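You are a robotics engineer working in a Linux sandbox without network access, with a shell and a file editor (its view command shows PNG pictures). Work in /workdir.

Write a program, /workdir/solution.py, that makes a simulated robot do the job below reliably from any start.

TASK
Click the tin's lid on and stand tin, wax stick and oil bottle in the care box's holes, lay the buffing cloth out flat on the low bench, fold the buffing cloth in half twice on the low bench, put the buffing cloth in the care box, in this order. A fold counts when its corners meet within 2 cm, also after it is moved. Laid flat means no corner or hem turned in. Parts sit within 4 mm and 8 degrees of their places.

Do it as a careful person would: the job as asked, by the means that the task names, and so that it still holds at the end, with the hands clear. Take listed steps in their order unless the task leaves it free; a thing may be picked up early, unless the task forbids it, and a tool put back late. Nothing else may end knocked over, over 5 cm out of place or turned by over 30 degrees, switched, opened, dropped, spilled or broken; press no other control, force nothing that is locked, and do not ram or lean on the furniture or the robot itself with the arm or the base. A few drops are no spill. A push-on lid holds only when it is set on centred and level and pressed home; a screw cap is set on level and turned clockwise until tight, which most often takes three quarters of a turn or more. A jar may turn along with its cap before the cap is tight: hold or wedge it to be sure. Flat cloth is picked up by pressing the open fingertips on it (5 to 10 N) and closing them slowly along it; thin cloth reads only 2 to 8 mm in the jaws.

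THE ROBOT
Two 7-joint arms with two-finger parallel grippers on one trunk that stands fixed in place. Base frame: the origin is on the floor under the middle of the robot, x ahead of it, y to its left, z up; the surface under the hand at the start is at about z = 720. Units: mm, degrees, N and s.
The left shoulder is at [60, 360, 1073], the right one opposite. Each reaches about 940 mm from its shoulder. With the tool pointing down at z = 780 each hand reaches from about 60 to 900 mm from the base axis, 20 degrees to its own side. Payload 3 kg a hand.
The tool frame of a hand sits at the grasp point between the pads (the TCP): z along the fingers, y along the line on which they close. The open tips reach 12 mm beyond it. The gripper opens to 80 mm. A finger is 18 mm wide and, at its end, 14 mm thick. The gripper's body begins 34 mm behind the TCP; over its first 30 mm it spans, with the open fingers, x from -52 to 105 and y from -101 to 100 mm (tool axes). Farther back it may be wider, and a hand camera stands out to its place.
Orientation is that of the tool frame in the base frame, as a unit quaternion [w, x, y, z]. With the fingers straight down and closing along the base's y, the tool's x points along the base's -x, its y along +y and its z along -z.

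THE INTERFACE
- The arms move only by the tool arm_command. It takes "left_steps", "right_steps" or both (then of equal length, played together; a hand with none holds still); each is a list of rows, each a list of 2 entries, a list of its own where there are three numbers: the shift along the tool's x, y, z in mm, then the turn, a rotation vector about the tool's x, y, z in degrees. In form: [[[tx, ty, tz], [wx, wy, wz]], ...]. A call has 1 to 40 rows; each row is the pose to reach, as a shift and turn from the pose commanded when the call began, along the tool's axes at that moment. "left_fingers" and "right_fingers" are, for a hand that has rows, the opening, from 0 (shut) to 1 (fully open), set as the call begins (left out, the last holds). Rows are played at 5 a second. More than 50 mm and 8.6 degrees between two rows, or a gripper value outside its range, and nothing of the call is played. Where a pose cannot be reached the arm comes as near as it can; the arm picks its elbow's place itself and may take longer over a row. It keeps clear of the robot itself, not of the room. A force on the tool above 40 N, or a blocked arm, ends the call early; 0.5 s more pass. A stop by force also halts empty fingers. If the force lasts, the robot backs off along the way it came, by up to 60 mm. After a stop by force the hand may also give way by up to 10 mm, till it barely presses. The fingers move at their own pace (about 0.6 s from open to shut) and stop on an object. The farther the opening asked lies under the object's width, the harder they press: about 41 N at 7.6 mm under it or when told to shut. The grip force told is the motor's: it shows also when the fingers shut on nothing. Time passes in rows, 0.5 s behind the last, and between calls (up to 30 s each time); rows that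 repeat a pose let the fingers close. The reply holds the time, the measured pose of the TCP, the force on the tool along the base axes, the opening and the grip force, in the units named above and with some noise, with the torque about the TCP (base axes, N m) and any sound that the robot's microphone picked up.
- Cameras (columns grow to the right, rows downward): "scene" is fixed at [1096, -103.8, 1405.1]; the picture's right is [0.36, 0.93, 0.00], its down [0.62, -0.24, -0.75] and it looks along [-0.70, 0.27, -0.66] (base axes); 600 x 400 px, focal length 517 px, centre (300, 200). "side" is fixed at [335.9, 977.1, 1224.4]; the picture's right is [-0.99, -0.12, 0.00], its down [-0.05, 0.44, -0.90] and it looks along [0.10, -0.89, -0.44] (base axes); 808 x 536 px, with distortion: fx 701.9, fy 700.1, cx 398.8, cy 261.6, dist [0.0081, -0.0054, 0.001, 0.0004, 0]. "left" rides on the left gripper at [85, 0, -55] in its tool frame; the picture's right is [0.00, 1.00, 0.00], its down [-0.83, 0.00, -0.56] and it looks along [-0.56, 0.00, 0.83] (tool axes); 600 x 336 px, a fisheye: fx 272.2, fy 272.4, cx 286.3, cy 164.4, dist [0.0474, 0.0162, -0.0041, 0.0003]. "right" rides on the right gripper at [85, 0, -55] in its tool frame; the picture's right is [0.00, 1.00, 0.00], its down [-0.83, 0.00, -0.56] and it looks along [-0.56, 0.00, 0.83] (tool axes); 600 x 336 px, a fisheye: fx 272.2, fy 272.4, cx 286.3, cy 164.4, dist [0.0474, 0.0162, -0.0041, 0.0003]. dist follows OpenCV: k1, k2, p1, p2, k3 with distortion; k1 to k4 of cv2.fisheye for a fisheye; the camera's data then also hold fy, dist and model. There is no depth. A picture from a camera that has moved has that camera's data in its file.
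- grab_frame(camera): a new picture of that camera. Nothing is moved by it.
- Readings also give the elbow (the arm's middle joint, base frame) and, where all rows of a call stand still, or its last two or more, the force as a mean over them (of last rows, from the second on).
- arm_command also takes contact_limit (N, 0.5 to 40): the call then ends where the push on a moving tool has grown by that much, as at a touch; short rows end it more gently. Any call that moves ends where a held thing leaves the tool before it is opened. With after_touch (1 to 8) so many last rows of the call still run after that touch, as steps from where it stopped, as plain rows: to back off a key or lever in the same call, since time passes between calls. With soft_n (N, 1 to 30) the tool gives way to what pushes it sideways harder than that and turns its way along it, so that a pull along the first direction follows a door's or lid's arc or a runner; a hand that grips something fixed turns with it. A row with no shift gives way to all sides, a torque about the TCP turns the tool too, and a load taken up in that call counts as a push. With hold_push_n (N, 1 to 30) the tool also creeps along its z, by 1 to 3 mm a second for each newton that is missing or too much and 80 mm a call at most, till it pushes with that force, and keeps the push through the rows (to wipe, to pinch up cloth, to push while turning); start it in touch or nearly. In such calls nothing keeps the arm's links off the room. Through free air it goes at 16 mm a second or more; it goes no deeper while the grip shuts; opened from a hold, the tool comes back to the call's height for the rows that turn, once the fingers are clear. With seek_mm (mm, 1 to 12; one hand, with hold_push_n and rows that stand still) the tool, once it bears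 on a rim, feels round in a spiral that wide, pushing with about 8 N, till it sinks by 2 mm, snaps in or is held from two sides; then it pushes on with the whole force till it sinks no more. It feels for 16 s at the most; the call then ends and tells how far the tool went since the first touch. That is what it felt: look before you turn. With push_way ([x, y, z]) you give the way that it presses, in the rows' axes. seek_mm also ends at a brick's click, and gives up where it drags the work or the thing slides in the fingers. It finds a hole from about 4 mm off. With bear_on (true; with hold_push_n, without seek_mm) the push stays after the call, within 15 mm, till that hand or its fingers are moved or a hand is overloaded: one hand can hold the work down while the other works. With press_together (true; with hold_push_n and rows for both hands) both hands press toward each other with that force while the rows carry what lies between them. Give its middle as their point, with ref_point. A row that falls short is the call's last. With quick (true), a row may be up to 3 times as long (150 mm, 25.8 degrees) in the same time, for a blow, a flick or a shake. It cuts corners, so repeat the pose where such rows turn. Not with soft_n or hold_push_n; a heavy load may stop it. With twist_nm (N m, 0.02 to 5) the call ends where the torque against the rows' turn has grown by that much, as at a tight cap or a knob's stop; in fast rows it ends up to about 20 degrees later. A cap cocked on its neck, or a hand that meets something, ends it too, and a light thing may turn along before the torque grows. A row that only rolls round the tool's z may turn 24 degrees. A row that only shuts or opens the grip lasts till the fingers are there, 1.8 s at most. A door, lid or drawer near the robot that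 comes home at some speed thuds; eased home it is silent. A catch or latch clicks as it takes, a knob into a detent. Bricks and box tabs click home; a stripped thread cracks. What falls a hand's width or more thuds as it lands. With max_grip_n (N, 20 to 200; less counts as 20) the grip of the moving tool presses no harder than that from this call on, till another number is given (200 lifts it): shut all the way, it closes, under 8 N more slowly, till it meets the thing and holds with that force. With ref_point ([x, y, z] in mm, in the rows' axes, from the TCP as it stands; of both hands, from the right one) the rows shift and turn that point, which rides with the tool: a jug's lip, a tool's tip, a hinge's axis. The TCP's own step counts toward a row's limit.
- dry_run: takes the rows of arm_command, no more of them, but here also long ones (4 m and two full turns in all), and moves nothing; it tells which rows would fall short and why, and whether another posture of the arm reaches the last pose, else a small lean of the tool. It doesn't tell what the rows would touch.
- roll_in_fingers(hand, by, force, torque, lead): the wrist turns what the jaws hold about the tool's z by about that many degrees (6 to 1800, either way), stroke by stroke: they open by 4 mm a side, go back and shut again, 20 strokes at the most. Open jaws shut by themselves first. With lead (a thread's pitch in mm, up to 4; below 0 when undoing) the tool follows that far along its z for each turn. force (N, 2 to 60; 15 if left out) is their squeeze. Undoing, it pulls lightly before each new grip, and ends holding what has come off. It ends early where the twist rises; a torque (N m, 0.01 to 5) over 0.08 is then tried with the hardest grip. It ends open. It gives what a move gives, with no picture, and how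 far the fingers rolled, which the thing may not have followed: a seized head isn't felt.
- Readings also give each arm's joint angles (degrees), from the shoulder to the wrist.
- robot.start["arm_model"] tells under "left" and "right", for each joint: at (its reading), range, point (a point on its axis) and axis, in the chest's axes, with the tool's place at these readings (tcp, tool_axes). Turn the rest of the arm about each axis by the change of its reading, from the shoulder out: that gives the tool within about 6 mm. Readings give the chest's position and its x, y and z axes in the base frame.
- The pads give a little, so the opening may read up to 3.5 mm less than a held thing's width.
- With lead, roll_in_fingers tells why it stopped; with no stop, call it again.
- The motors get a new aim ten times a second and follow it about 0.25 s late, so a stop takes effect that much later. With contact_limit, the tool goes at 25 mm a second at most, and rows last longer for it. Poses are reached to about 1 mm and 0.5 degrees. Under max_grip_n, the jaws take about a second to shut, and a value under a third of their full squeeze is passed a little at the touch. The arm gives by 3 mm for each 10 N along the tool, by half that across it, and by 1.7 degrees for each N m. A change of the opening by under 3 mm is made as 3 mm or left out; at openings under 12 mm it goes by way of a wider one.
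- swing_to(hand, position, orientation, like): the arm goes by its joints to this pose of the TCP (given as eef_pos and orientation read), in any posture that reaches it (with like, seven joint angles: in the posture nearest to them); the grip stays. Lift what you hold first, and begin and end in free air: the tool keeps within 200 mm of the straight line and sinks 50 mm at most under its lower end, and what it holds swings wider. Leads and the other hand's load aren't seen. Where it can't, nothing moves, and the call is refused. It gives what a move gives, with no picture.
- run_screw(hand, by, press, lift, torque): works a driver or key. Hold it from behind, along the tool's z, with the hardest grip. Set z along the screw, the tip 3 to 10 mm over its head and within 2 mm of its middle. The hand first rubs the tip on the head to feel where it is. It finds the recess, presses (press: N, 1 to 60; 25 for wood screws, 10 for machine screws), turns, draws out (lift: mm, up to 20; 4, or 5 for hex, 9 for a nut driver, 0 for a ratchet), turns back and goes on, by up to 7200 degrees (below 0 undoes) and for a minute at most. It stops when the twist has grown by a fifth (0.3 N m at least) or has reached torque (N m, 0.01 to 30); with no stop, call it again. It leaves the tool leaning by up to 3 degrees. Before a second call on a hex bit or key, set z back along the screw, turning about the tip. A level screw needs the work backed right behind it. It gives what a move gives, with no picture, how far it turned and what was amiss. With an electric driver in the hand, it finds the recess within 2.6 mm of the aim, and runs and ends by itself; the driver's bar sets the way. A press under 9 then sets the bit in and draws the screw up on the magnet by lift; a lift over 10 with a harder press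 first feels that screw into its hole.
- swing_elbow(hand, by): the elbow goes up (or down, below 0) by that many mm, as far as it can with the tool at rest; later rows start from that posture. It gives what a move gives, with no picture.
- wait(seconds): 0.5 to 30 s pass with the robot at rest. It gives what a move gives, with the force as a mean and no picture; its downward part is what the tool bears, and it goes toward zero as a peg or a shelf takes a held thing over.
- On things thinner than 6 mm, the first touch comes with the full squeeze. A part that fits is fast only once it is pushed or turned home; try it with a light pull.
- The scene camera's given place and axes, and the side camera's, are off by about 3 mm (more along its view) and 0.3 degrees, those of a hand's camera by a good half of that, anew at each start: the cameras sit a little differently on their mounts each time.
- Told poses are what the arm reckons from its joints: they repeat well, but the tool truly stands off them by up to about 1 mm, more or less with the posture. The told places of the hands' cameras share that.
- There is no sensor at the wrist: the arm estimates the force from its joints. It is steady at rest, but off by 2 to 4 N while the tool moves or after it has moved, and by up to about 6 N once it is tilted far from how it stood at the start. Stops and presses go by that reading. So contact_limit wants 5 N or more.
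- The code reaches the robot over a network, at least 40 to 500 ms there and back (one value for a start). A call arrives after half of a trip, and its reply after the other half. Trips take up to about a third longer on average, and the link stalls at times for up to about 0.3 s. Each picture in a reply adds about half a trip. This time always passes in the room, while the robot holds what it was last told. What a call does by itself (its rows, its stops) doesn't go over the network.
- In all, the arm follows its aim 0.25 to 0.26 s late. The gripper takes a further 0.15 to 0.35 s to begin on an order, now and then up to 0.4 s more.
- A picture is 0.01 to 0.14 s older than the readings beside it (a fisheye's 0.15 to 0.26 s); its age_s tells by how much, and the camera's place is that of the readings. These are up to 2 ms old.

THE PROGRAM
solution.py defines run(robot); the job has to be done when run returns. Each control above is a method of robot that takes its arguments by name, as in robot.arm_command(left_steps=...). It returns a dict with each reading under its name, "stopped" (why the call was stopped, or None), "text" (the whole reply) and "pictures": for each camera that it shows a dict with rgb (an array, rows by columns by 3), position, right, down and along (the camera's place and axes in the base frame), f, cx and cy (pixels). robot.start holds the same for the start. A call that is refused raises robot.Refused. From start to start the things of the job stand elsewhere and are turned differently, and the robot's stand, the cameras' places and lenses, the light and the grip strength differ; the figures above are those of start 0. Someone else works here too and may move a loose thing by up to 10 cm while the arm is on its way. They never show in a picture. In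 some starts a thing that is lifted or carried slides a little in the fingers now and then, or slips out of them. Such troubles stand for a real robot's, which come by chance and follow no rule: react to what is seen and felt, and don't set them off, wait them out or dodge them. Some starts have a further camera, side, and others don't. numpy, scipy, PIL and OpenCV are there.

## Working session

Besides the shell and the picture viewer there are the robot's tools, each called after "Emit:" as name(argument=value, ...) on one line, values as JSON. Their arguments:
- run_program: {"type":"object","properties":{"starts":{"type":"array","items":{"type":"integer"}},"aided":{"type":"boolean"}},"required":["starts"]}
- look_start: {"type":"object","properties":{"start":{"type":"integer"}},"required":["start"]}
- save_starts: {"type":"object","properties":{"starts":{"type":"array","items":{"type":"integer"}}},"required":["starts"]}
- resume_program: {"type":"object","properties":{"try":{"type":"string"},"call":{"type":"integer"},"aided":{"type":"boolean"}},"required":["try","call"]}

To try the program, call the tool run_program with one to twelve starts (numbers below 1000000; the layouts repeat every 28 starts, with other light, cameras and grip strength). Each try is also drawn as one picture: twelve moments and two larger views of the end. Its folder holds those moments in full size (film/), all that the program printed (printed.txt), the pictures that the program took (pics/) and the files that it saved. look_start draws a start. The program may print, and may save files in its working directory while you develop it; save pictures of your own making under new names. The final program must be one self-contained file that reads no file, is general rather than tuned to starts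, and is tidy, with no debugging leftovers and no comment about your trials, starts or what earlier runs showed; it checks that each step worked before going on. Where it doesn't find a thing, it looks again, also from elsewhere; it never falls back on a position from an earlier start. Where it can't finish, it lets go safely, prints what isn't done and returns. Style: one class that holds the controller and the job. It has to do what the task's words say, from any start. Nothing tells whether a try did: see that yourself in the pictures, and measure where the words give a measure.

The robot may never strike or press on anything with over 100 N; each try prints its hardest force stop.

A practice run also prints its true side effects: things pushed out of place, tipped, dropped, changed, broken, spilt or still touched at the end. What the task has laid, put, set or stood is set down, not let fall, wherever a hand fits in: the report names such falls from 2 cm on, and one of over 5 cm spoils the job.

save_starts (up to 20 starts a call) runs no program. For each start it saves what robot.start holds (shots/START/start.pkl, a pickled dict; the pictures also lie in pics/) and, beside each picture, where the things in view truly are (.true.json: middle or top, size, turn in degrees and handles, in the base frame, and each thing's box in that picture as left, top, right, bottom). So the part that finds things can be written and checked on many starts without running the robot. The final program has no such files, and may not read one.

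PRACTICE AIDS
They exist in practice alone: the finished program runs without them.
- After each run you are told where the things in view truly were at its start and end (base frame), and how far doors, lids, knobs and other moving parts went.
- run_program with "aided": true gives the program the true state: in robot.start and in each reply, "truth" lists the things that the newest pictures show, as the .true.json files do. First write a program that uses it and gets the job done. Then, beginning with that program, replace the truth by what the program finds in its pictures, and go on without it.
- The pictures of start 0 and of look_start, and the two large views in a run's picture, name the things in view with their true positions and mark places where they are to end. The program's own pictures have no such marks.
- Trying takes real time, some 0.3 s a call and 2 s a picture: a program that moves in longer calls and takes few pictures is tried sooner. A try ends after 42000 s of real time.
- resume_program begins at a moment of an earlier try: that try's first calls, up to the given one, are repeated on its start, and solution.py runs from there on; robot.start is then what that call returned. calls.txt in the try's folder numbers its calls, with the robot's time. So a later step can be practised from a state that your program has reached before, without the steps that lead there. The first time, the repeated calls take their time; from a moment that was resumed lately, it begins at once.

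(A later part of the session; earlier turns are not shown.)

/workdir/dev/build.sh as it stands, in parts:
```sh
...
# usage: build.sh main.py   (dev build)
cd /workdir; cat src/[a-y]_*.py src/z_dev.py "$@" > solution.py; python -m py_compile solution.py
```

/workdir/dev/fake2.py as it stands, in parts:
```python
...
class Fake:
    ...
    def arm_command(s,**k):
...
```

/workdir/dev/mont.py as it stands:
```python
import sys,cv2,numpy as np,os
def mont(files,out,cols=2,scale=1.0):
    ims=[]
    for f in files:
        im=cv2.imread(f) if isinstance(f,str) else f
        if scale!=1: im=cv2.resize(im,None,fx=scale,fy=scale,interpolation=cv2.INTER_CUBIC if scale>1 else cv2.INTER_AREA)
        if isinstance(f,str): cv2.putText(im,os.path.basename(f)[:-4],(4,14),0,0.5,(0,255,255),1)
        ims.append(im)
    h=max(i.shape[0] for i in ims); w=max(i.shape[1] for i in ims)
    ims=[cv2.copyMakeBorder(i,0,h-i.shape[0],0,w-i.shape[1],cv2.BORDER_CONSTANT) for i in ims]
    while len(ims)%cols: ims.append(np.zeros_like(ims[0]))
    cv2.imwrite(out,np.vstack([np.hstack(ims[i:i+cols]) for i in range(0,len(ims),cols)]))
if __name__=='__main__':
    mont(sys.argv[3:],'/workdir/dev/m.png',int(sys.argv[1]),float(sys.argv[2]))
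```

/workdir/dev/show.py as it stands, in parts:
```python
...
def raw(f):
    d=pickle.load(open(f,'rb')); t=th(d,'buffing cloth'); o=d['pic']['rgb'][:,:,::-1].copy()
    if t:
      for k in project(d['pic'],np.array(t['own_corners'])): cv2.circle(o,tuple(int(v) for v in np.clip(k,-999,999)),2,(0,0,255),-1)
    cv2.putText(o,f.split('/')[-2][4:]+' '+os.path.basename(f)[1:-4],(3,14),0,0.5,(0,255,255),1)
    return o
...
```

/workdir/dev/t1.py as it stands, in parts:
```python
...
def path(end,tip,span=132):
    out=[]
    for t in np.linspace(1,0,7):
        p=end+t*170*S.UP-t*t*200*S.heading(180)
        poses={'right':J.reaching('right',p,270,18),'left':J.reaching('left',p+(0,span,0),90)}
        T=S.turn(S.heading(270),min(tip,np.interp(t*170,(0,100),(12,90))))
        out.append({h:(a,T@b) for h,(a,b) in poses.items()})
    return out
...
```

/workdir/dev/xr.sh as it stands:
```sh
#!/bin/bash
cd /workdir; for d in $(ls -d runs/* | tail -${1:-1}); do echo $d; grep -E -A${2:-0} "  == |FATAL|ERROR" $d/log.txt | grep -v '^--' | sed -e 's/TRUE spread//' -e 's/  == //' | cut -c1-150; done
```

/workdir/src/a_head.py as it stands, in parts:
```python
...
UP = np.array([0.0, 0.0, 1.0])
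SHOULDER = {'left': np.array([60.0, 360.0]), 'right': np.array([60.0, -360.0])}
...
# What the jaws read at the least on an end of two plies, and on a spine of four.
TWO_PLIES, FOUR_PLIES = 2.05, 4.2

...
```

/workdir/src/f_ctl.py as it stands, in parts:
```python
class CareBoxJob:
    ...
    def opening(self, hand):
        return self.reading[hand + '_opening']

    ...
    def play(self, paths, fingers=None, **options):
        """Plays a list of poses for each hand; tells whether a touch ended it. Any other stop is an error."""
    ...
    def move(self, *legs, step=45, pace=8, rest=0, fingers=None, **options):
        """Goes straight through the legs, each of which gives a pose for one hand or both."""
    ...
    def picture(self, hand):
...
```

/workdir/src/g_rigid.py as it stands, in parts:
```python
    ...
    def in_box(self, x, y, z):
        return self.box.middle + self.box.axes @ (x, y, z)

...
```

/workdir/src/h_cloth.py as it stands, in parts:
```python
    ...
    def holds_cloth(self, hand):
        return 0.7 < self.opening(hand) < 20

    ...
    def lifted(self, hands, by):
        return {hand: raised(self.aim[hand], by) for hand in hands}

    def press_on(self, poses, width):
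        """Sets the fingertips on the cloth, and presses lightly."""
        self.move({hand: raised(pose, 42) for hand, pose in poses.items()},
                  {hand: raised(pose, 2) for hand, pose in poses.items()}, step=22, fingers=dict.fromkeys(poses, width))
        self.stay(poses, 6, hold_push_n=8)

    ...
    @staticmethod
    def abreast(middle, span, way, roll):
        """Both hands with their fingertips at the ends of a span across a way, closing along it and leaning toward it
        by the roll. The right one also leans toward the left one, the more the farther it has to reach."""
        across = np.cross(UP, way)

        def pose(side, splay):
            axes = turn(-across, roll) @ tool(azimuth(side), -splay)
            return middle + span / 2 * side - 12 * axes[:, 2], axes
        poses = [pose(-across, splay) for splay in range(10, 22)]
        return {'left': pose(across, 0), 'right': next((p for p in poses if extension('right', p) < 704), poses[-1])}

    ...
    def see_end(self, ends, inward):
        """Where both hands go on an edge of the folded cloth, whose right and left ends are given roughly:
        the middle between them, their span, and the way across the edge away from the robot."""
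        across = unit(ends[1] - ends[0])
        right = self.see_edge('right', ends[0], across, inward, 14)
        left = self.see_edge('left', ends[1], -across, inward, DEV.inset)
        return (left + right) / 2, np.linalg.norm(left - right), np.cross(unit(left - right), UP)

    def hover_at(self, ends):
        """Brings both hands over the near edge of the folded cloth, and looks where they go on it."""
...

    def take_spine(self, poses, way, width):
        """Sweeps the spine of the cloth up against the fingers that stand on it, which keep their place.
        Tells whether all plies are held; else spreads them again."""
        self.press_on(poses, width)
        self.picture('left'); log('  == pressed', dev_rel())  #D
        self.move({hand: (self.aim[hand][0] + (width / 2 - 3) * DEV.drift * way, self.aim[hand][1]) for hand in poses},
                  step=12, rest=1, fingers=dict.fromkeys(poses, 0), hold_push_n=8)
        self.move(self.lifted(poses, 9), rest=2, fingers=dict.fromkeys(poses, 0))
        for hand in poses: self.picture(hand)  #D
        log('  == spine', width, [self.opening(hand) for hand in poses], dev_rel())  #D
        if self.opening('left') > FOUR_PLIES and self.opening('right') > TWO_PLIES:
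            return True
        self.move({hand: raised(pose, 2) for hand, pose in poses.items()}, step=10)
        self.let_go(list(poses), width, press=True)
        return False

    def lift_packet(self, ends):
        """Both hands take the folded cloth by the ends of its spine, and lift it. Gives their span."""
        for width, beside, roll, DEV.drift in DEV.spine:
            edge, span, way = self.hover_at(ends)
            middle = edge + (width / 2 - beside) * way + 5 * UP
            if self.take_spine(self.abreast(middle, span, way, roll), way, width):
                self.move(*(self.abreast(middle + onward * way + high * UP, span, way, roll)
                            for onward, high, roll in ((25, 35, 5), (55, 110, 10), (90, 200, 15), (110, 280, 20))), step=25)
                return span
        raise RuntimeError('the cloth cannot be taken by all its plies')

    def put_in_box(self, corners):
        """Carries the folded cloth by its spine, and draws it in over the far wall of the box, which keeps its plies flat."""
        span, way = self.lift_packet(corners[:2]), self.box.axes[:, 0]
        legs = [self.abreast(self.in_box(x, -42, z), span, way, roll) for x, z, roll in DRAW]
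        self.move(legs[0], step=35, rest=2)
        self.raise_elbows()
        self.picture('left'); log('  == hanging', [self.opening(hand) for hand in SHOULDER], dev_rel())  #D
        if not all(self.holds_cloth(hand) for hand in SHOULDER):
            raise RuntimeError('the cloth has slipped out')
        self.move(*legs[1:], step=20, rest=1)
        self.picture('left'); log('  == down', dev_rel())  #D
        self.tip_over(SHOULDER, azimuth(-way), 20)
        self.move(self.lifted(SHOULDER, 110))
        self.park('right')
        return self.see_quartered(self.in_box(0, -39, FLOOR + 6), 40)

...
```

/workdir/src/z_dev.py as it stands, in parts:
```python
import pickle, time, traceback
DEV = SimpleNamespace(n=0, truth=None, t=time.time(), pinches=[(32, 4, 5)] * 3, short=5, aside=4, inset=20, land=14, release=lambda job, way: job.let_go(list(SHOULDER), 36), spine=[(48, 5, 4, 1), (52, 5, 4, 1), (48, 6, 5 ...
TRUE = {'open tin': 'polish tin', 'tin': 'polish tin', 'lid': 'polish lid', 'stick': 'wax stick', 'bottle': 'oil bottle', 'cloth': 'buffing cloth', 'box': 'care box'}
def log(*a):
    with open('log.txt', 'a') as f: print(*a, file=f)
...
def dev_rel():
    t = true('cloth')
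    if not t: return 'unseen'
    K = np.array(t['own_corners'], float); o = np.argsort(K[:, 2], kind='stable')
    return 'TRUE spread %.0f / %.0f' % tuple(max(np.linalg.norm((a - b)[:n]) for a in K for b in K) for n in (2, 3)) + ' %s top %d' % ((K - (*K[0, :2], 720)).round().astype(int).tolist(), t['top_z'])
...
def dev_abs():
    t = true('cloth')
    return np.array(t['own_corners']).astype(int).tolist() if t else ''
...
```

View /workdir/dev/m.png

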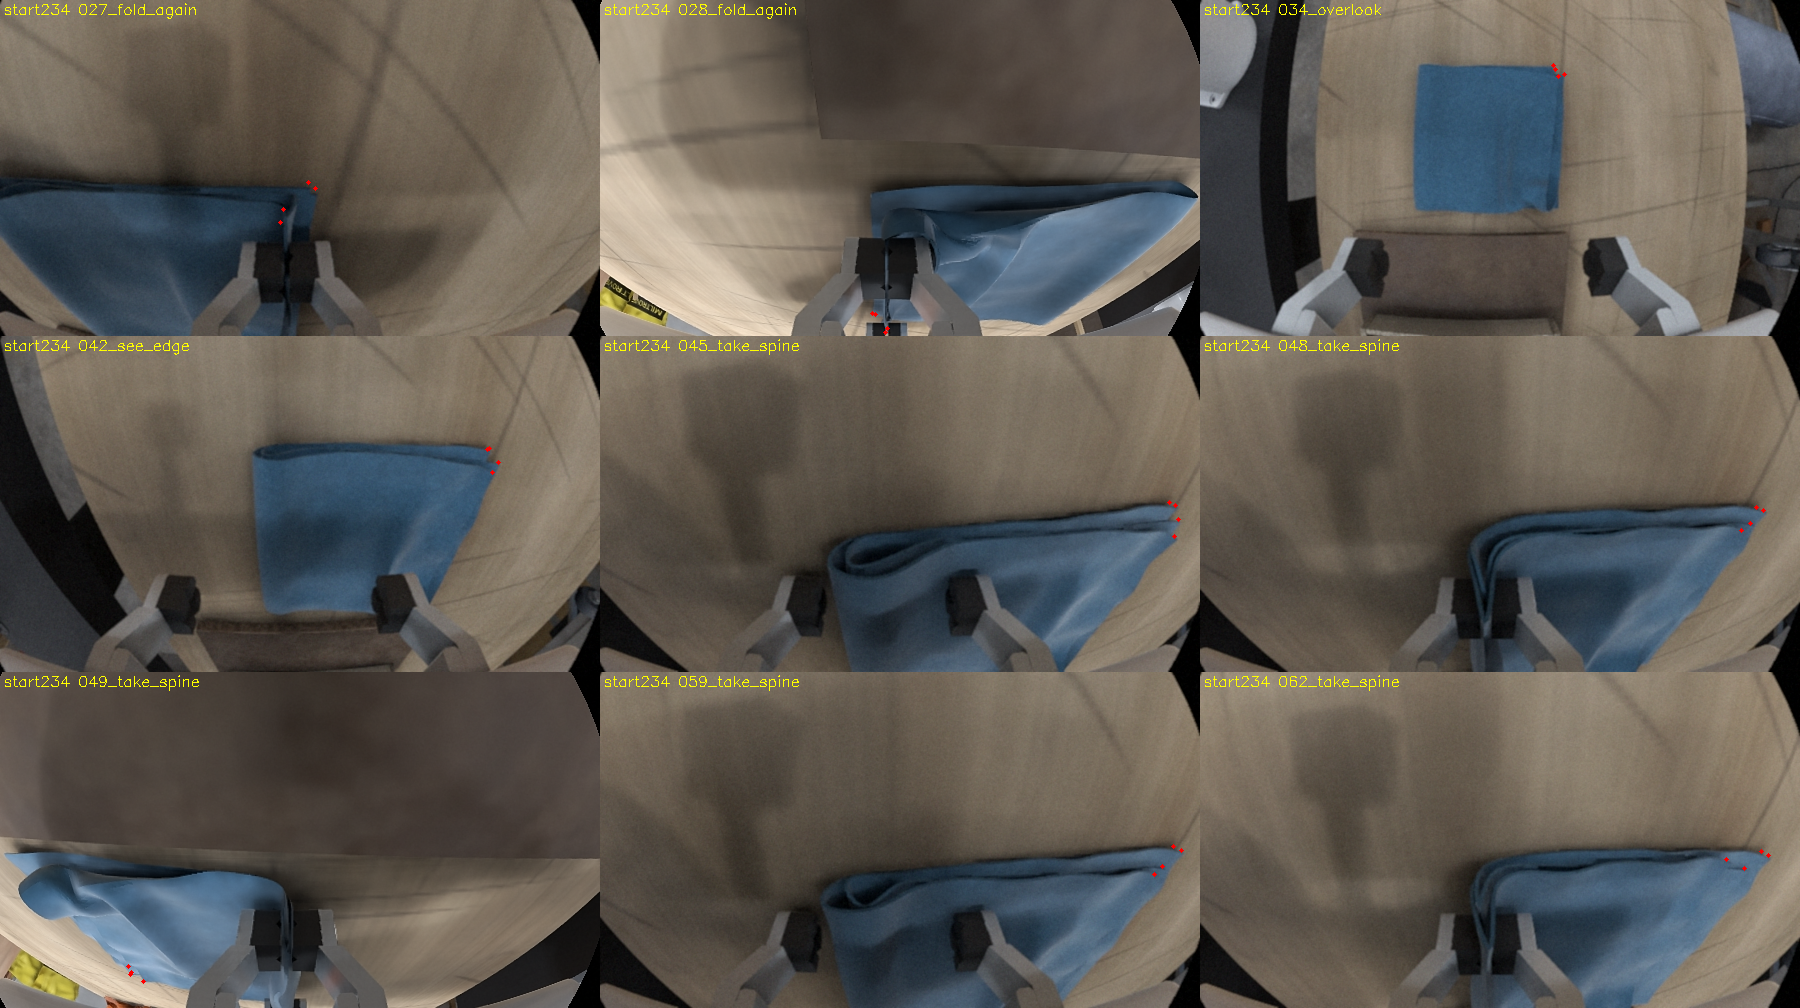

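```bash
cd /workdir; F=""; for d in runs/076* runs/077* runs/078*; do F="$F $(ls $d/*take_end.pkl | sed -n 2p) $(ls $d/*fold_again.pkl | tail -1)"; done; python - $F <<'E'
import sys; sys.path.insert(0,'dev')
from show import *
mont([cv2.resize(raw(f)[120:336,120:480],None,fx=2,fy=2,interpolation=cv2.INTER_CUBIC) for f in sys.argv[1:]],'dev/m.png',2,1)
E
for d in runs/076* runs/078*; do grep -B5 "== spine" $d/log.txt | grep -E "^  #[0-9]+ [lr]" | head -4 | cut -c1-120;  grep -B12 "== grip" $d/log.txt | grep -E "^  #[0-9]+ [lr]" | cut -c1-120; done
```

```text
  #46 r t=379.5 rt=315 n=3  at [438. 133. 742.] err [-1.1 -0.7 -1.9] 0.3 F [1. 1. 1.] op 11.5 J [63, 43, -8, 114, 31, 15
  #9 r t=328.6 rt=33 n=5  at [355. 138. 738.] err [-0.4  0.3  0. ] 0.2 F [ 0. -0.  2.] op 31.7 J [67, 39, -5, 123, 26, 7
  #10 l t=330.4 rt=46 n=6 hold_p at [356. 274. 735.] err [-0.8  0.9 -3.3] 0.6 F [-3.  5.  7.] op 32.0 J [36, 27, -26, 16
  #10 r t=330.4 rt=46 n=6 hold_p at [355. 139. 736.] err [-0.1  1.4 -1.9] 0.3 F [-0. -2.  6.] op 31.7 J [67, 40, -4, 123
  #11 l t=332.0 rt=59 n=2 hold_p at [357. 272. 739.] err [ 1.5 -2.4  4.7] 0.9 F [ 0. -2. 11.] op 3.8 J [37, 26, -27, 166
  #11 r t=332.0 rt=59 n=2 hold_p at [357. 141. 740.] err [1.6 1.7 4.5] 0.5 F [2. 2. 9.] op 1.9 J [67, 39, -5, 123, 25, 7
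  #12 l t=332.9 rt=67 n=2  at [356. 273. 754.] err [-1.2  1.6 -3.7] 0.5 F [0. 1. 0.] op 2.6 J [36, 21, -27, 168, -36, -1
  #12 r t=332.9 rt=67 n=2  at [355. 139. 753.] err [-1.6 -2.  -5. ] 0.6 F [1. 1. 1.] op 1.6 J [68, 37, -6, 124, 25, 8, -
  #47 r t=383.0 rt=418 n=3  at [435. 133. 743.] err [-1.   0.2 -2. ] 0.3 F [0. 1. 1.] op 4.2 J [68, 43, -13, 114, 38, 16
  #61 r t=397.7 rt=619 n=3  at [436. 136. 743.] err [-1.1 -0.5 -2. ] 0.3 F [ 1. -0.  0.] op 3.8 J [67, 44, -12, 113, 36,
  #75 r t=412.5 rt=772 n=3  at [420. 139. 744.] err [-0.9 -0.5 -1.9] 0.1 F [ 2.  0. -0.] op 3.5 J [69, 43, -12, 115, 34,
  #9 r t=329.3 rt=40 n=5  at [355. 139. 739.] err [-0.3  0.9  1.4] 0.4 F [ 1. -0.  0.] op 31.7 J [68, 39, -5, 123, 27, 7
  #10 l t=331.1 rt=55 n=6 hold_p at [355. 272. 734.] err [-1.3 -0.2 -3.5] 0.7 F [-1.  3.  7.] op 32.0 J [32, 26, -21, 16
  #10 r t=331.1 rt=55 n=6 hold_p at [355. 140. 736.] err [ 0.1  2.1 -2. ] 0.6 F [-0. -2.  8.] op 32.0 J [68, 40, -5, 122
  #11 l t=332.5 rt=68 n=2 hold_p at [356. 271. 738.] err [ 0.6 -1.   4. ] 0.8 F [-1.  0. 12.] op 4.8 J [34, 25, -22, 167
  #11 r t=332.5 rt=68 n=2 hold_p at [357. 142. 740.] err [1.5 2.6 4.7] 1.0 F [ 1.  2. 13.] op 1.0 J [68, 39, -6, 123, 27
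  #12 l t=333.5 rt=78 n=2  at [356. 272. 752.] err [-0.1  1.2 -4.2] 0.4 F [-0. -1.  0.] op 2.6 J [32, 21, -21, 168, -29,
  #12 r t=333.5 rt=78 n=2  at [356. 140. 752.] err [-1.1 -2.1 -6.2] 0.5 F [1. 2. 2.] op 1.0 J [69, 37, -6, 124, 26, 8, -
```

View /workdir/dev/m.png

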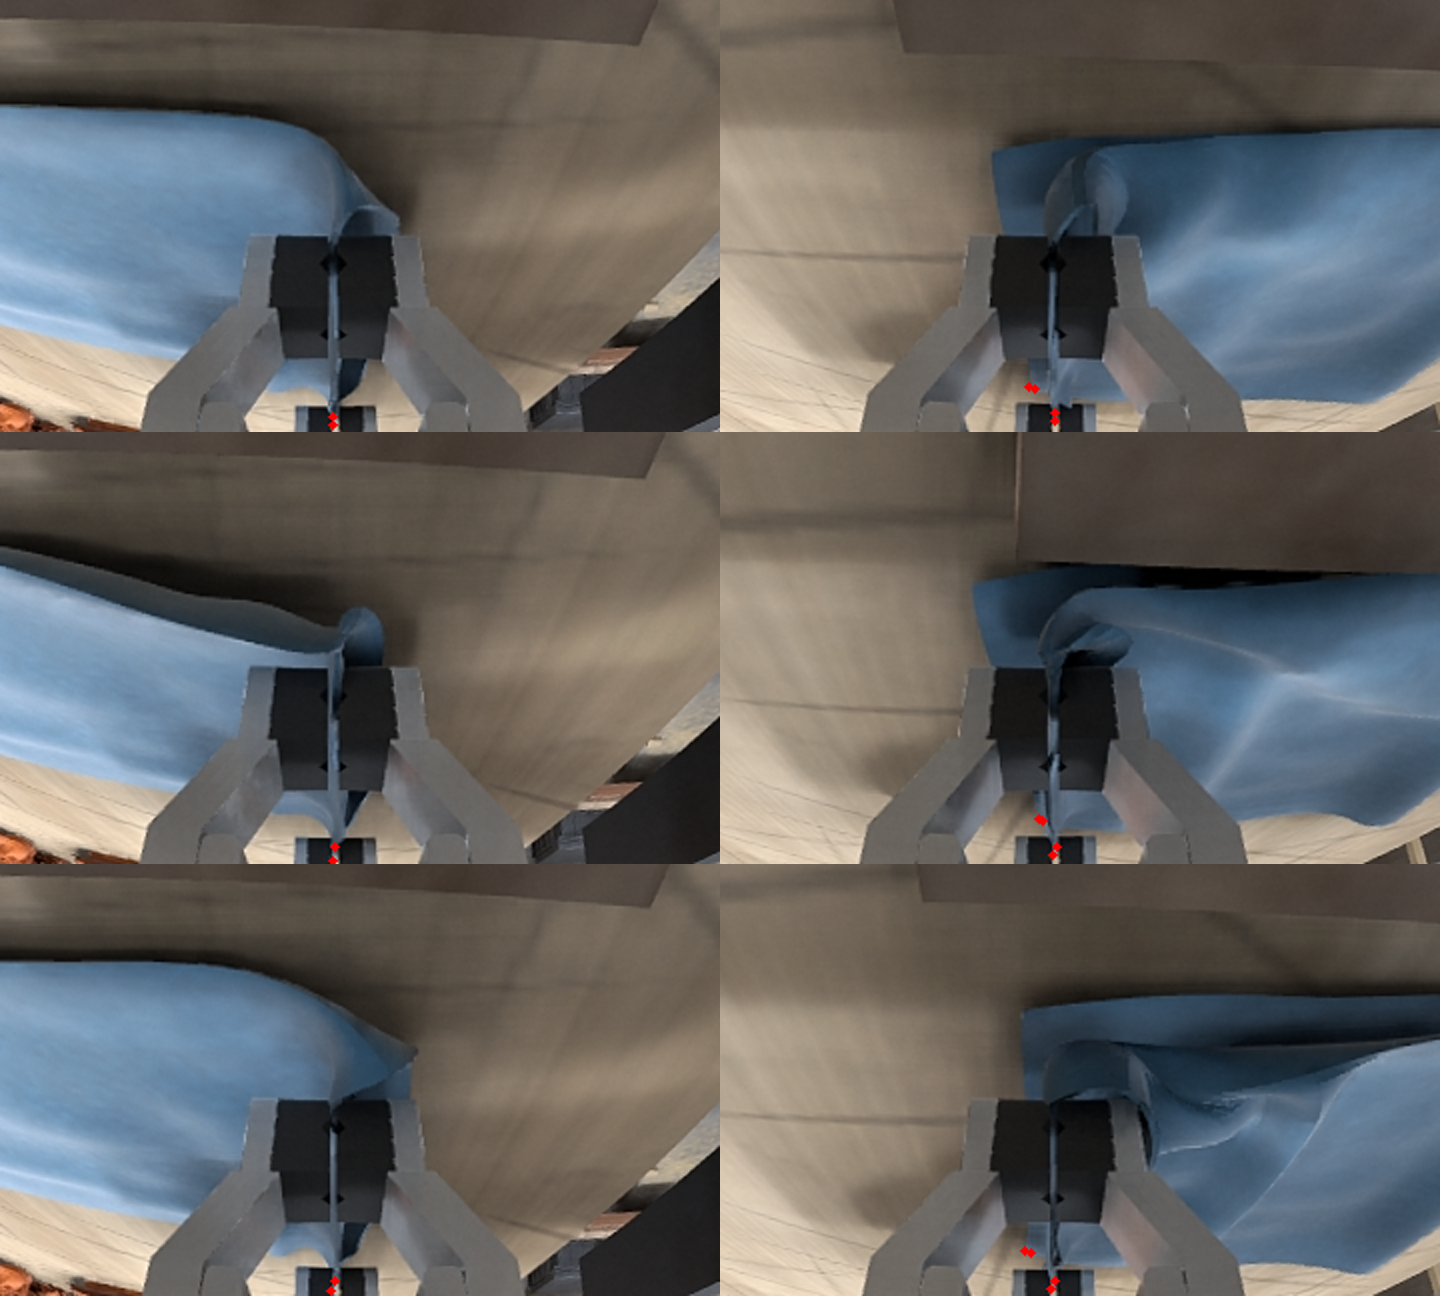

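```bash
cd /workdir
cat > solution.py <<'E'
def run(robot):
    out = []
    def call(rows, f, **o):
        t = call.t
        r = robot.arm_command(left_steps=rows, left_fingers=f, **o); call.t = r['clock']
        return r['left_opening'], round(r['clock'] - t, 2)
    call.t = 0
    s = 1
    for name, o in (('plain', {}), ('push', dict(hold_push_n=1)), ('grip40', dict(max_grip_n=40)), ('grip40push', dict(max_grip_n=40, hold_push_n=1))):
        line = []
        for n in (1, 1, 2, 2, 3, 4, 5):
            call([[[0, 0, 0], [0, 0, 0]]] * 3, 1)
            s = -s
            line.append((n, *call([[[0, s * 8 * (k + 1), 0], [0, 0, 0]] for k in range(n)], 0, **o)))
            if 'push' in name: call([[[0, 0, -12], [0, 0, 0]]], 0)
        out.append(name + ' ' + ' '.join('%d:%.0f/%.2f' % x for x in line))
    open('log.txt', 'w').write('\n'.join(out) + '\n')
E
```

```text
(no output)
```

Emit:
run_program(starts=[213,234,230,239], aided=true)

```text
start 213: the program ran to its end; ended at 107 s after 70 calls; force stops 0; side effects: none; picture: runs/079_start213/film.png
truly, at the start (base frame, mm): polish tin middle [407.0, 68.0, 754.0], turned -90.0 degrees; wax stick middle [545.0, 38.0, 768.0], turned -82.0 degrees; oil bottle middle [600.0, 38.0, 783.0], turned -90.0 degrees; polish lid middle [488.0, 38.0, 743.0], turned -90.0 degrees; buffing cloth middle [485.0, 270.0, 738.0], its own corners [[451.0, 365.0, 721.0], [489.0, 250.0, 721.0], [615.0, 134.0, 721.0], [400.0, 308.0, 721.0]], 27% lying open; low bench top [633.0, 240.0, 720.0], turned -90.0 degrees; care box top [500.0, -219.0, 743.0], turned -90.0 degrees; care box middle [500.0, -180.0, 757.0], turned -90.0 degrees; care kit board middle [500.0, -130.0, 735.0], turned -90.0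 degrees; folded orange t-shirt middle [520.0, 711.0, 749.0], turned -89.0 degrees; folded orange t-shirt middle [526.0, 703.0, 729.0], turned -91.0 degrees
truly, at the end (base frame, mm): polish tin middle [407.0, 68.0, 754.0], turned -90.0 degrees; wax stick middle [545.0, 38.0, 768.0], turned -82.0 degrees; oil bottle middle [600.0, 38.0, 783.0], turned -90.0 degrees; polish lid middle [488.0, 38.0, 743.0], turned -90.0 degrees; buffing cloth middle [485.0, 270.0, 738.0], its own corners [[451.0, 365.0, 721.0], [489.0, 250.0, 721.0], [615.0, 134.0, 721.0], [400.0, 308.0, 721.0]], 27% lying open; low bench top [633.0, 240.0, 720.0], turned -90.0 degrees; care box top [500.0, -219.0, 743.0], turned -90.0 degrees; care box middle [500.0, -180.0, 757.0], turned -90.0 degrees; care kit board middle [500.0, -130.0, 735.0], turned -90.0 degrees

start 234: the program ran to its end; ended at 102 s after 70 calls; force stops 0; side effects: none; picture: runs/079_start234/film.png
truly, at the start (base frame, mm): polish tin middle [349.0, 40.0, 754.0], turned -90.0 degrees; wax stick middle [495.0, 38.0, 768.0], turned -82.0 degrees; oil bottle middle [550.0, 38.0, 783.0], turned -90.0 degrees; polish lid middle [438.0, 38.0, 743.0], turned -90.0 degrees; buffing cloth middle [452.0, 263.0, 739.0], its own corners [[443.0, 410.0, 727.0], [459.0, 253.0, 721.0], [439.0, 156.0, 721.0], [382.0, 284.0, 721.0]], 25% lying open; low bench top [583.0, 240.0, 720.0], turned -90.0 degrees; care box top [450.0, -219.0, 743.0], turned -90.0 degrees; care box middle [450.0, -180.0, 757.0], turned -90.0 degrees; care kit board middle [450.0, -130.0, 735.0], turned -90.0 degrees
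truly, at the end (base frame, mm): polish tin middle [349.0, 40.0, 754.0], turned -90.0 degrees; wax stick middle [495.0, 38.0, 768.0], turned -82.0 degrees; oil bottle middle [550.0, 38.0, 783.0], turned -90.0 degrees; polish lid middle [438.0, 38.0, 743.0], turned -90.0 degrees; buffing cloth middle [452.0, 263.0, 739.0], its own corners [[443.0, 410.0, 727.0], [459.0, 253.0, 721.0], [439.0, 156.0, 721.0], [382.0, 284.0, 721.0]], 25% lying open; low bench top [583.0, 240.0, 720.0], turned -90.0 degrees; care box top [450.0, -219.0, 743.0], turned -90.0 degrees; care box middle [450.0, -180.0, 757.0], turned -90.0 degrees; care kit board middle [450.0, -130.0, 735.0], turned -90.0 degrees

start 230: the program ran to its end; ended at 115 s after 70 calls; force stops 0; side effects: none; picture: runs/079_start230/film.png
truly, at the start (base frame, mm): polish tin middle [396.0, 135.0, 754.0], turned 100.0 degrees; wax stick middle [545.0, 88.0, 768.0], turned -82.0 degrees; oil bottle middle [600.0, 88.0, 783.0], turned -90.0 degrees; polish lid middle [488.0, 88.0, 743.0], turned -90.0 degrees; buffing cloth middle [485.0, 311.0, 738.0], its own corners [[448.0, 430.0, 721.0], [479.0, 295.0, 721.0], [560.0, 192.0, 721.0], [391.0, 324.0, 721.0]], 25% lying open; low bench top [633.0, 290.0, 720.0], turned -90.0 degrees; care box top [500.0, -169.0, 743.0], turned -90.0 degrees; care box middle [500.0, -130.0, 757.0], turned -90.0 degrees; care kit board middle [500.0, -80.0, 735.0], turned -90.0 degrees
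truly, at the end (base frame, mm): polish tin middle [396.0, 135.0, 754.0], turned 100.0 degrees; wax stick middle [545.0, 88.0, 768.0], turned -82.0 degrees; oil bottle middle [600.0, 88.0, 783.0], turned -90.0 degrees; polish lid middle [488.0, 88.0, 743.0], turned -90.0 degrees; buffing cloth middle [485.0, 311.0, 738.0], its own corners [[448.0, 430.0, 721.0], [479.0, 295.0, 721.0], [560.0, 192.0, 721.0], [391.0, 324.0, 721.0]], 25% lying open; low bench top [633.0, 290.0, 720.0], turned -90.0 degrees; care box top [500.0, -169.0, 743.0], turned -90.0 degrees; care box middle [500.0, -130.0, 757.0], turned -90.0 degrees; care kit board middle [500.0, -80.0, 735.0], turned -90.0 degrees

start 239: the program ran to its end; ended at 130 s after 70 calls; force stops 0; side effects: none; picture: runs/079_start239/film.png
truly, at the start (base frame, mm): polish tin middle [334.0, 58.0, 754.0], turned 16.0 degrees; wax stick middle [495.0, 38.0, 768.0], turned -82.0 degrees; oil bottle middle [550.0, 38.0, 783.0], turned -90.0 degrees; polish lid middle [438.0, 38.0, 743.0], turned -90.0 degrees; buffing cloth middle [475.0, 279.0, 740.0], its own corners [[441.0, 404.0, 725.0], [483.0, 274.0, 721.0], [508.0, 127.0, 721.0], [420.0, 351.0, 726.0]], 26% lying open; low bench top [582.0, 240.0, 720.0], turned -90.0 degrees; care box top [450.0, -219.0, 743.0], turned -90.0 degrees; care box middle [450.0, -180.0, 757.0], turned -90.0 degrees; care kit board middle [450.0, -130.0, 735.0], turned -90.0 degrees
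truly, at the end (base frame, mm): polish tin middle [334.0, 58.0, 754.0], turned 16.0 degrees; wax stick middle [495.0, 38.0, 768.0], turned -82.0 degrees; oil bottle middle [550.0, 38.0, 783.0], turned -90.0 degrees; polish lid middle [438.0, 38.0, 743.0], turned -90.0 degrees; buffing cloth middle [475.0, 279.0, 740.0], its own corners [[441.0, 404.0, 725.0], [483.0, 274.0, 721.0], [508.0, 127.0, 721.0], [420.0, 351.0, 726.0]], 26% lying open; low bench top [582.0, 240.0, 720.0], turned -90.0 degrees; care box top [450.0, -219.0, 743.0], turned -90.0 degrees; care box middle [450.0, -180.0, 757.0], turned -90.0 degrees; care kit board middle [450.0, -130.0, 735.0], turned -90.0 degrees
```

```bash
cd /workdir; tail -n 5 runs/079*/log.txt
```

```text
==> runs/079_start213/log.txt <==
plain 1:0/1.60 1:0/1.20 2:0/1.50 2:0/1.50 3:0/1.70 4:0/1.90 5:0/2.00
push 1:0/1.30 1:0/1.40 2:0/1.50 2:0/1.50 3:0/1.70 4:0/1.80 5:0/1.60
grip40 1:0/1.30 1:0/1.50 2:0/1.50 2:0/1.50 3:0/1.60 4:0/1.90 5:0/1.60
grip40push 1:0/1.50 1:0/1.20 2:0/1.50 2:0/1.80 3:0/1.60 4:0/1.40 5:0/1.50

==> runs/079_start230/log.txt <==
plain 1:0/1.60 1:0/1.70 2:0/1.60 2:0/1.60 3:0/1.90 4:0/1.50 5:0/1.70
push 1:0/1.60 1:0/1.50 2:0/1.70 2:0/1.70 3:0/1.40 4:0/1.50 5:0/1.70
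grip40 1:0/1.40 1:0/1.40 2:0/1.60 2:0/1.60 3:0/1.40 4:0/2.40 5:0/1.70
grip40push 1:0/1.50 1:0/1.40 2:0/1.70 2:0/1.70 3:0/1.90 4:0/1.60 5:0/1.80

==> runs/079_start234/log.txt <==
plain 1:0/1.50 1:0/1.20 2:0/1.50 2:0/1.50 3:0/1.70 4:0/1.40 5:0/2.00
push 1:0/1.30 1:0/1.30 2:0/1.50 2:0/1.50 3:0/1.70 4:0/1.30 5:0/1.60
grip40 1:0/1.30 1:0/1.30 2:0/1.00 2:0/1.50 3:0/1.70 4:0/1.40 5:0/1.60
grip40push 1:0/1.30 1:0/1.30 2:0/1.50 2:0/1.50 3:0/1.20 4:0/1.40 5:0/1.60

==> runs/079_start239/log.txt <==
plain 1:0/1.60 1:0/1.70 2:0/1.90 2:0/1.90 3:0/2.10 4:0/1.80 5:0/1.90
push 1:0/1.70 1:0/1.70 2:0/2.10 2:0/1.90 3:0/1.60 4:0/1.80 5:0/2.00
grip40 1:0/1.80 1:0/1.70 2:0/1.40 2:0/1.90 3:0/1.60 4:0/1.80 5:0/2.00
grip40push 1:0/1.90 1:0/1.80 2:0/1.80 2:0/1.90 3:0/2.10 4:0/1.80 5:0/1.90
```

```bash
cd /workdir; python - <<'E'
def sub(p,a,b,n=1):
    s=open(p).read(); assert s.count(a)>=1,(p,a); open(p,'w').write(s.replace(a,b) if n==0 else s.replace(a,b,n))
h='src/h_cloth.py'
s=open(h).read()
a=s.index("    def take_spine("); b=s.index("    def put_in_box(")
s=s[:a]+'''    def lift_packet(self, ends):
        """Both hands take the folded cloth by the ends of its spine, and lift it; gives their span. They advance while
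        they shut, because a finger that drew back on the cloth would roll its upper half off the lower."""
        edge, span, way = self.hover_at(ends)
        width, beside, roll, drift = DEV.spine  #D
        middle = edge + (width / 2 - beside) * way + 5 * UP
        self.press_on(self.abreast(middle, span, way, roll), width)
        self.picture('left'); log('  == pressed', dev_rel(), dev_abs())  #D
        self.play({hand: [(position + onward * way, axes) for onward in drift]
                   for hand, (position, axes) in self.aim.items()}, dict.fromkeys(SHOULDER, 0), hold_push_n=8)
        self.move(self.lifted(SHOULDER, 9), rest=2, fingers=dict.fromkeys(SHOULDER, 0))
        for hand in SHOULDER: self.picture(hand)  #D
        log('  == spine', width, [self.opening(hand) for hand in SHOULDER], dev_rel(), dev_abs())  #D
        if self.opening('left') < FOUR_PLIES or not self.holds_cloth('right'):
            raise RuntimeError('the cloth was not taken by all its plies')
        self.move(*(self.abreast(middle + onward * way + high * UP, span, way, roll, splay) for onward, high, roll, splay
                    in ((45, 35, 5, 10), (70, 110, 10, 12), (95, 200, 15, 15), (110, 280, 20, 15))), step=25)
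        return span

'''+s[b:]
open(h,'w').write(s)
sub(h,"def abreast(middle, span, way, roll):","def abreast(middle, span, way, roll, least=10):")
sub(h,"for splay in range(10, 22)]","for splay in range(least, 22)]")
sub(h,"self.abreast(self.in_box(x, -42, z), span, way, roll) for","self.abreast(self.in_box(x, -42, z), span, way, roll, 15) for")
sub(h,"across, inward, 14)","across, inward, DEV.right)")
sub('src/a_head.py',"TWO_PLIES, FOUR_PLIES = 2.05, 4.2","TWO_PLIES, FOUR_PLIES = 2.05, 3.1")
sub('src/z_dev.py',"spine=[(48, 5, 4, 1), (52, 5, 4, 1), (48, 6, 5, 1)],","spine=(48, 5, 4, (0, 13, 26, 39)), right=8,")
sub('src/z_dev.py',"short=5, aside=4,","short=7, aside=3,")
E
python dev/names.py; dev/xb.sh 'c = job.fold_again(strip(job)); job.put_in_box(c); o = job.see_cloth(); c = quad(o)[0]; job.hang_up(o, c[2] + 110 * unit(c[3] - c[2])); snap(job, "hung", ("right",))'
```

```text
Traceback (most recent call last):
  File "/workdir/dev/names.py", line 12, in <module>
    tree=ast.parse(src); cls=[n for n in tree.body if isinstance(n,ast.ClassDef)][0]
                             ~~~~~~~~~~~~~~~~~~~~~~~~~~~~~~~~~~~~~~~~~~~~~~~~~~~~^^^
IndexError: list index out of range
```

Emit:
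resume_program(try="072_start234", call=190, aided=true)

```text
start 234: the program ran to its end; ended at 444 s after 79 calls; force stops 0; side effects: care cloth is still touched; picture: runs/080_start234/film.png
truly, at the start (base frame, mm): polish tin middle [349.0, 40.0, 754.0], turned -90.0 degrees; wax stick middle [495.0, 38.0, 768.0], turned -82.0 degrees; oil bottle middle [550.0, 38.0, 783.0], turned -90.0 degrees; polish lid middle [438.0, 38.0, 743.0], turned -90.0 degrees; buffing cloth middle [452.0, 263.0, 739.0], its own corners [[443.0, 410.0, 727.0], [459.0, 253.0, 721.0], [439.0, 156.0, 721.0], [382.0, 284.0, 721.0]], 25% lying open; low bench top [583.0, 240.0, 720.0], turned -90.0 degrees; care box top [450.0, -219.0, 743.0], turned -90.0 degrees; care box middle [450.0, -180.0, 757.0], turned -90.0 degrees; care kit board middle [450.0, -130.0, 735.0], turned -90.0 degrees
truly, at the end (base frame, mm): polish tin middle [385.0, -66.0, 760.0], turned -108.0 degrees; wax stick middle [461.0, -65.0, 774.0], turned -90.0 degrees; oil bottle middle [521.0, -65.0, 789.0], turned -90.0 degrees; polish lid middle [385.0, -66.0, 775.0], turned -109.0 degrees; buffing cloth middle [475.0, 360.0, 1192.0], its own corners [[517.0, 316.0, 1161.0], [518.0, 337.0, 1320.0], [518.0, 388.0, 1047.0], [415.0, 298.0, 988.0]], 12% lying open; low bench top [583.0, 240.0, 720.0], turned -90.0 degrees; care box top [450.0, -219.0, 743.0], turned -90.0 degrees; care box middle [450.0, -180.0, 757.0], turned -90.0 degrees; care kit board middle [450.0, -130.0, 735.0], turned -90.0 degrees
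truly, parts that move: first castor wheel turns from 0 (shut) to 360 (open) degrees: -0 at the start, -0 to -0 on the way, -0 at the end
```

```bash
cd /workdir; dev/xr.sh 1 | cut -c1-170; tail -22 $(ls -d runs/* | tail -1)/log.txt | cut -c1-170
```

```text
runs/080_start234
folded 350.0 [173. 351. 173. 363.] stray 4 TRUE open 0.51 top 733 sides [6, 355, 8, 353] diag [355, 353] z [2, 1, 1, 8]
grip 32 [2.6, 2.2]  334 / 335 [[0, 0, 24], [0, -6, 21], [334, 0, 1], [332, 4, 7]] top 750
left behind -1.00  285 / 291 [[0, 0, 64], [-1, -7, 60], [284, -1, 1], [282, 3, 7]] top 788
drawn [365. 203. 929.] [572. 296. 723.] [[366, 296, 933], [365, 290, 930], [572, 296, 721], [570, 299, 728]]
over  12 / 20 [[0, 0, 18], [-1, -7, 16], [9, -4, 1], [9, -1, 2]] top 741
folded 175.0 [178. 178. 177. 175.] stray 4  9 / 14 [[0, 0, 6], [-6, -7, 15], [-6, -4, 1], [-7, 0, 4]] top 737
spread 7.9
pressed  9 / 14 [[0, 0, 6], [-6, -7, 15], [-6, -4, 1], [-7, 0, 4]] top 737 [[583, 302, 726], [577, 295, 735], [577, 298, 721], [576, 302, 724]]
spine 48 [4.5, 3.8]  26 / 29 [[0, 0, 7], [-18, 0, 15], [7, -7, 1], [5, -3, 7]] top 758 [[607, 306, 727], [589, 306, 735], [614, 299, 721], [612, 303, 
hanging [4.5, 3.8]  16 / 45 [[0, 0, 147], [4, 1, 163], [-11, -4, 121], [-2, -2, 127]] top 1032
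down  28 / 31 [[0, 0, 29], [-12, -1, 38], [16, -1, 24], [15, -4, 34]] top 779
folded 175.0 [175. 185. 177. 180.] stray 6  28 / 31 [[0, 0, 29], [-12, -2, 38], [16, -2, 24], [15, -5, 33]] top 761
spread 26.5
hung [1.9, 79.7]  135 / 351 [[0, 0, 440], [7, 17, 601], [1, 78, 327], [-93, -19, 267]] top 1399 #79
  #66 l t=423.3 rt=399 n=14  at [ 521.  190. 1098.] err [ 0.7 -0.3  0.6] 0.3 F [-1.  2. -1.] op 80.0 J [22, -1, 10, 116, -29, 84, -51]  
  #67 picture left overlook 
     cloth [[544, -121, 749], [532, -123, 758], [560, -123, 744], [559, -126, 753]] top 761.0 open 0.27
  #68 l t=426.1 rt=403 n=10  at [ 449. -137. 1100.] err [-0.7 -0.1  0.8] 0.4 F [-1.  2.  0.] op 80.0 J [44, 34, 21, 66, -25, 108, -29]  
  #69 picture left overlook 
     cloth [[544, -121, 749], [532, -123, 758], [560, -123, 744], [559, -126, 753]] top 761.0 open 0.27
  #70 l t=427.8 rt=407 n=5  at [ 469. -182. 1103.] err [ 0.2 -0.1  0.5] 0.2 F [-0.  2. -0.] op 80.0 J [38, 31, 24, 71, -17, 88, -29]  
  #71 picture left overlook 
     cloth [[544, -121, 749], [532, -123, 758], [560, -123, 744], [559, -126, 753]] top 761.0 open 0.27
   chose 0 gap 8.0 side 180
    handle [ 559. -235.] taken [ 544. -231.]
  #73 l t=431.5 rt=413 n=13  at [ 543. -232.  900.] err [-1.3 -1.1  0.5] 0.3 F [-1.  1.  2.] op 80.0 J [45, 51, 9, 66, -8, 64, 54]  
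  #74 l t=433.4 rt=417 n=7  at [ 542. -232.  761.] err [-1.8 -0.5  1. ] 0.3 F [-0.  2.  1.] op 40.0 J [46, 65, 8, 63, -8, 53, 54]  
  #75 l t=435.2 rt=429 n=6 hold_p at [ 544. -232.  759.] err [ 1.1 -0.7 -1.8] 0.2 F [-3.  4.  8.] op 40.0 J [46, 65, 8, 62, -8, 53, 54]  
  #76 l t=437.4 rt=445 n=2 hold_p at [ 543. -232.  759.] err [-0.2  0.2  0.1] 0.4 F [-0.  1.  8.] op 1.9 J [46, 65, 7, 63, -8, 53, 54]  
  #77 l t=438.4 rt=452 n=2  at [ 543. -231.  772.] err [ 0.   1.  -4.8] 0.3 F [-1.  0.  0.] op 1.9 J [46, 63, 8, 64, -8, 53, 54]  
    pinched 40.0 [1.9]
  #78 l t=444.0 rt=485 n=25  at [ 481.  350. 1400.] err [ 1.4 -0.5  0.3] 0.4 F [1. 1. 1.] op 1.9 J [16, -15, -11, 84, -3, 110, -86]  
  #78 r t=444.0 rt=485 n=25  at [ 508.   74. 1117.] err [ 3.8 -0.5 -1.8] 0.5 F [1. 1. 2.] op 79.7 J [19, 2, 17, 120, 70, 48, -104]  
  #79 picture right snap 
     cloth [[512, 320, 1160], [519, 337, 1321], [513, 398, 1047], [419, 301, 987]] top 1399.0 open 0.12
  == hung [1.9, 79.7] TRUE spread 135 / 351 [[0, 0, 440], [7, 17, 601], [1, 78, 327], [-93, -19, 267]] top 1399 #79
```

```bash
cd /workdir; for d in runs/067* runs/069* runs/071* runs/076* runs/077* runs/078* runs/080*; do echo $d; grep -E "hold_p" $d/log.txt | grep -E "op (4[0-9]|5[0-9]|3[3-9])\.|n=[34] " | head -4 | sed -e 's/rt=[0-9]* //' | cut -c1-100; done; cat dev/tipgeo.py | head -20;  d=runs/080_start234; python - $(ls $d/*lift_packet.pkl | head -3) $(ls runs/071*/*take_spine.pkl | head -4) runs/067*/p01[0-5]*.pkl <<'E'
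import sys; sys.path.insert(0,'dev')
from show import *
mont([cv2.resize(raw(f)[120:336,140:440],None,fx=2,fy=2,interpolation=cv2.INTER_CUBIC) for f in sys.argv[1:]],'dev/m.png',3,1)
print(sys.argv[1:])
E
```

```text
runs/067_start213
  #11 l t=375.2 n=6 hold_p at [547. 273. 736.] err [ 0.6  0.3 -7.6] 0.2 F [-1.  1.  2.] op 40.0 J [-
  #11 r t=375.2 n=6 hold_p at [554. 131. 735.] err [ 1.6 -0.  -9. ] 0.2 F [ 0. -2.  8.] op 40.0 J [4
  #12 l t=378.0 n=3 hold_p at [566. 272. 736.] err [ 1.5 -1.7 -0.5] 0.4 F [-1. -2.  8.] op 11.2 J [-
  #12 r t=378.0 n=3 hold_p at [572. 133. 737.] err [0.6 1.4 1.8] 0.3 F [-0.  1.  8.] op 6.8 J [44, 5
runs/069_start213
  #11 l t=375.0 n=6 hold_p at [553. 274. 736.] err [ 0.9  1.4 -7.9] 0.3 F [-1.  0.  4.] op 50.0 J [-
  #11 r t=375.0 n=6 hold_p at [559. 132. 735.] err [ 2.   0.2 -8.7] 0.3 F [-0. -2.  7.] op 50.0 J [4
  #12 l t=378.4 n=4 hold_p at [575. 274. 736.] err [ 0.2 -1.   0. ] 0.2 F [-0. -2.  6.] op 11.5 J [-
  #12 r t=378.4 n=4 hold_p at [581. 134. 735.] err [-0.6  0.9  0.1] 0.7 F [0. 2. 5.] op 10.1 J [43, 
runs/071_start213
  #13 l t=385.1 n=6 hold_p at [552. 205. 736.] err [ 0.1 -0.1 -8.5] 0.2 F [-1.  0.  2.] op 47.9 J [1
  #14 l t=388.6 n=3 hold_p at [575. 206. 736.] err [ 1.2 -0.   0.2] 0.4 F [-2.  0.  5.] op 10.1 J [1
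  #31 l t=409.9 n=6 hold_p at [484. 261. 737.] err [ 0.2  0.5 -7.2] 0.3 F [ 0. -1.  2.] op 47.9 J [1
  #31 r t=409.9 n=6 hold_p at [490. 128. 735.] err [ 0.8  1.  -9.1] 0.5 F [-3. -4.  8.] op 48.2 J [4
runs/076_start234
  #44 l t=375.9 n=6 hold_p at [414. 270. 737.] err [ 1.  -0.2 -7.1] 0.2 F [-0.  0.  2.] op 48.0 J [1
  #44 r t=375.9 n=6 hold_p at [417. 132. 736.] err [ 1.1  1.9 -7.9] 0.5 F [-2. -2.  7.] op 48.0 J [6
  #45 l t=378.3 n=3 hold_p at [436. 270. 737.] err [ 0.3 -0.4  0.3] 0.3 F [-0. -2.  6.] op 8.3 J [12
  #45 r t=378.3 n=3 hold_p at [439. 133. 735.] err [ 1.1  1.2 -0.7] 0.9 F [-0.  0.  5.] op 11.5 J [6
runs/077_start234
  #42 l t=377.4 n=6 hold_p at [416. 241. 736.] err [ 2.2  0.8 -7.8] 0.3 F [-1.  2.  3.] op 33.9 J [3
  #42 r t=377.4 n=6 hold_p at [431. 110. 737.] err [ 1.4  0.5 -6.5] 0.3 F [-0. -2.  5.] op 33.9 J [6
runs/078_start234
  #44 l t=379.8 n=6 hold_p at [418. 272. 738.] err [ 0.6 -1.2 -7.1] 0.4 F [1. 1. 1.] op 48.0 J [-2, 
  #44 r t=379.8 n=6 hold_p at [415. 133. 736.] err [ 1.1  2.8 -8.9] 0.5 F [-1. -3.  8.] op 48.0 J [6
  #46 l t=381.8 n=3 hold_p at [439. 270. 737.] err [ 0.1 -0.7 -0.6] 0.4 F [-1. -1.  6.] op 3.8 J [-7
  #46 r t=381.8 n=3 hold_p at [436. 133. 736.] err [ 0.  -0.  -0.2] 0.7 F [ 1. -1.  4.] op 4.2 J [68
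runs/080_start234
  #40 l t=374.2 n=6 hold_p at [422. 262. 737.] err [ 0.5 -0.5 -7.8] 0.4 F [0. 2. 1.] op 48.0 J [13, 
  #40 r t=374.2 n=6 hold_p at [436. 118. 736.] err [ 1.5  1.6 -8.7] 0.6 F [-1. -3.  7.] op 48.6 J [6
  #42 l t=380.5 n=4 hold_p at [461. 265. 736.] err [-0.2 -1.1 -1.2] 0.1 F [-3. -1. 11.] op 4.5 J [2,
  #42 r t=380.5 n=4 hold_p at [474. 122. 737.] err [-1.2  0.5  0.8] 0.5 F [-0.  1.  3.] op 3.8 J [58
def run(robot):
    job = CareBoxJob(robot); p = at((640, 520), BENCH); way = heading(0)
    job.move(job.leading(p + 60 * UP, way, 0))
    for W in (32,):
        for roll in (0, 2, 4, 8, 14, -4, -8, -14):
            for F in (8, 20):
                pose = job.leading(p + (2 + (W / 2 + 14) * abs(np.sin(np.radians(roll)))) * UP, way, -roll)
                job.move(pose, fingers={'left': W}, rest=2)
                job.stay(['left'], 10, hold_push_n=F)
                q, R = job.pose('left'); tip = q + 12 * R[:, 2]; s = abs(R[2, 1])
                log('  == W', W, 'roll', roll, 'F', F, 'tipz %.2f sin %.4f' % (tip[2] - BENCH, s), 'op', job.opening('left'), np.round(job.reading['left_contact_force']))
    job.move(job.leading(p + 2 * UP, way, 0), fingers={'left': 60}, rest=2); job.stay(['left'], 6, hold_push_n=8)
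    t = job.reading['clock']; job.stay(['left'], 2, 0, hold_push_n=8); log('  == shut', job.reading['clock'] - t, job.reading['text'])
    job.move(job.leading(p + 20 * UP, way, 0), fingers={'left': 60}, rest=2)
    t = job.reading['clock']; job.stay(['left'], 2, 0); log('  == shut free', job.reading['clock'] - t, job.opening('left'))
['runs/080_start234/p041_lift_packet.pkl', 'runs/080_start234/p044_lift_packet.pkl', 'runs/080_start234/p045_lift_packet.pkl', 'runs/071_start213/p016_take_spine.pkl', 'runs/071_start213/p034_take_spine.pkl', 'runs/071_start213/p035_take_spine.pkl', 'runs/067_start213/p014_snap.pkl', 'runs/067_start213/p015_snap.pkl']
```

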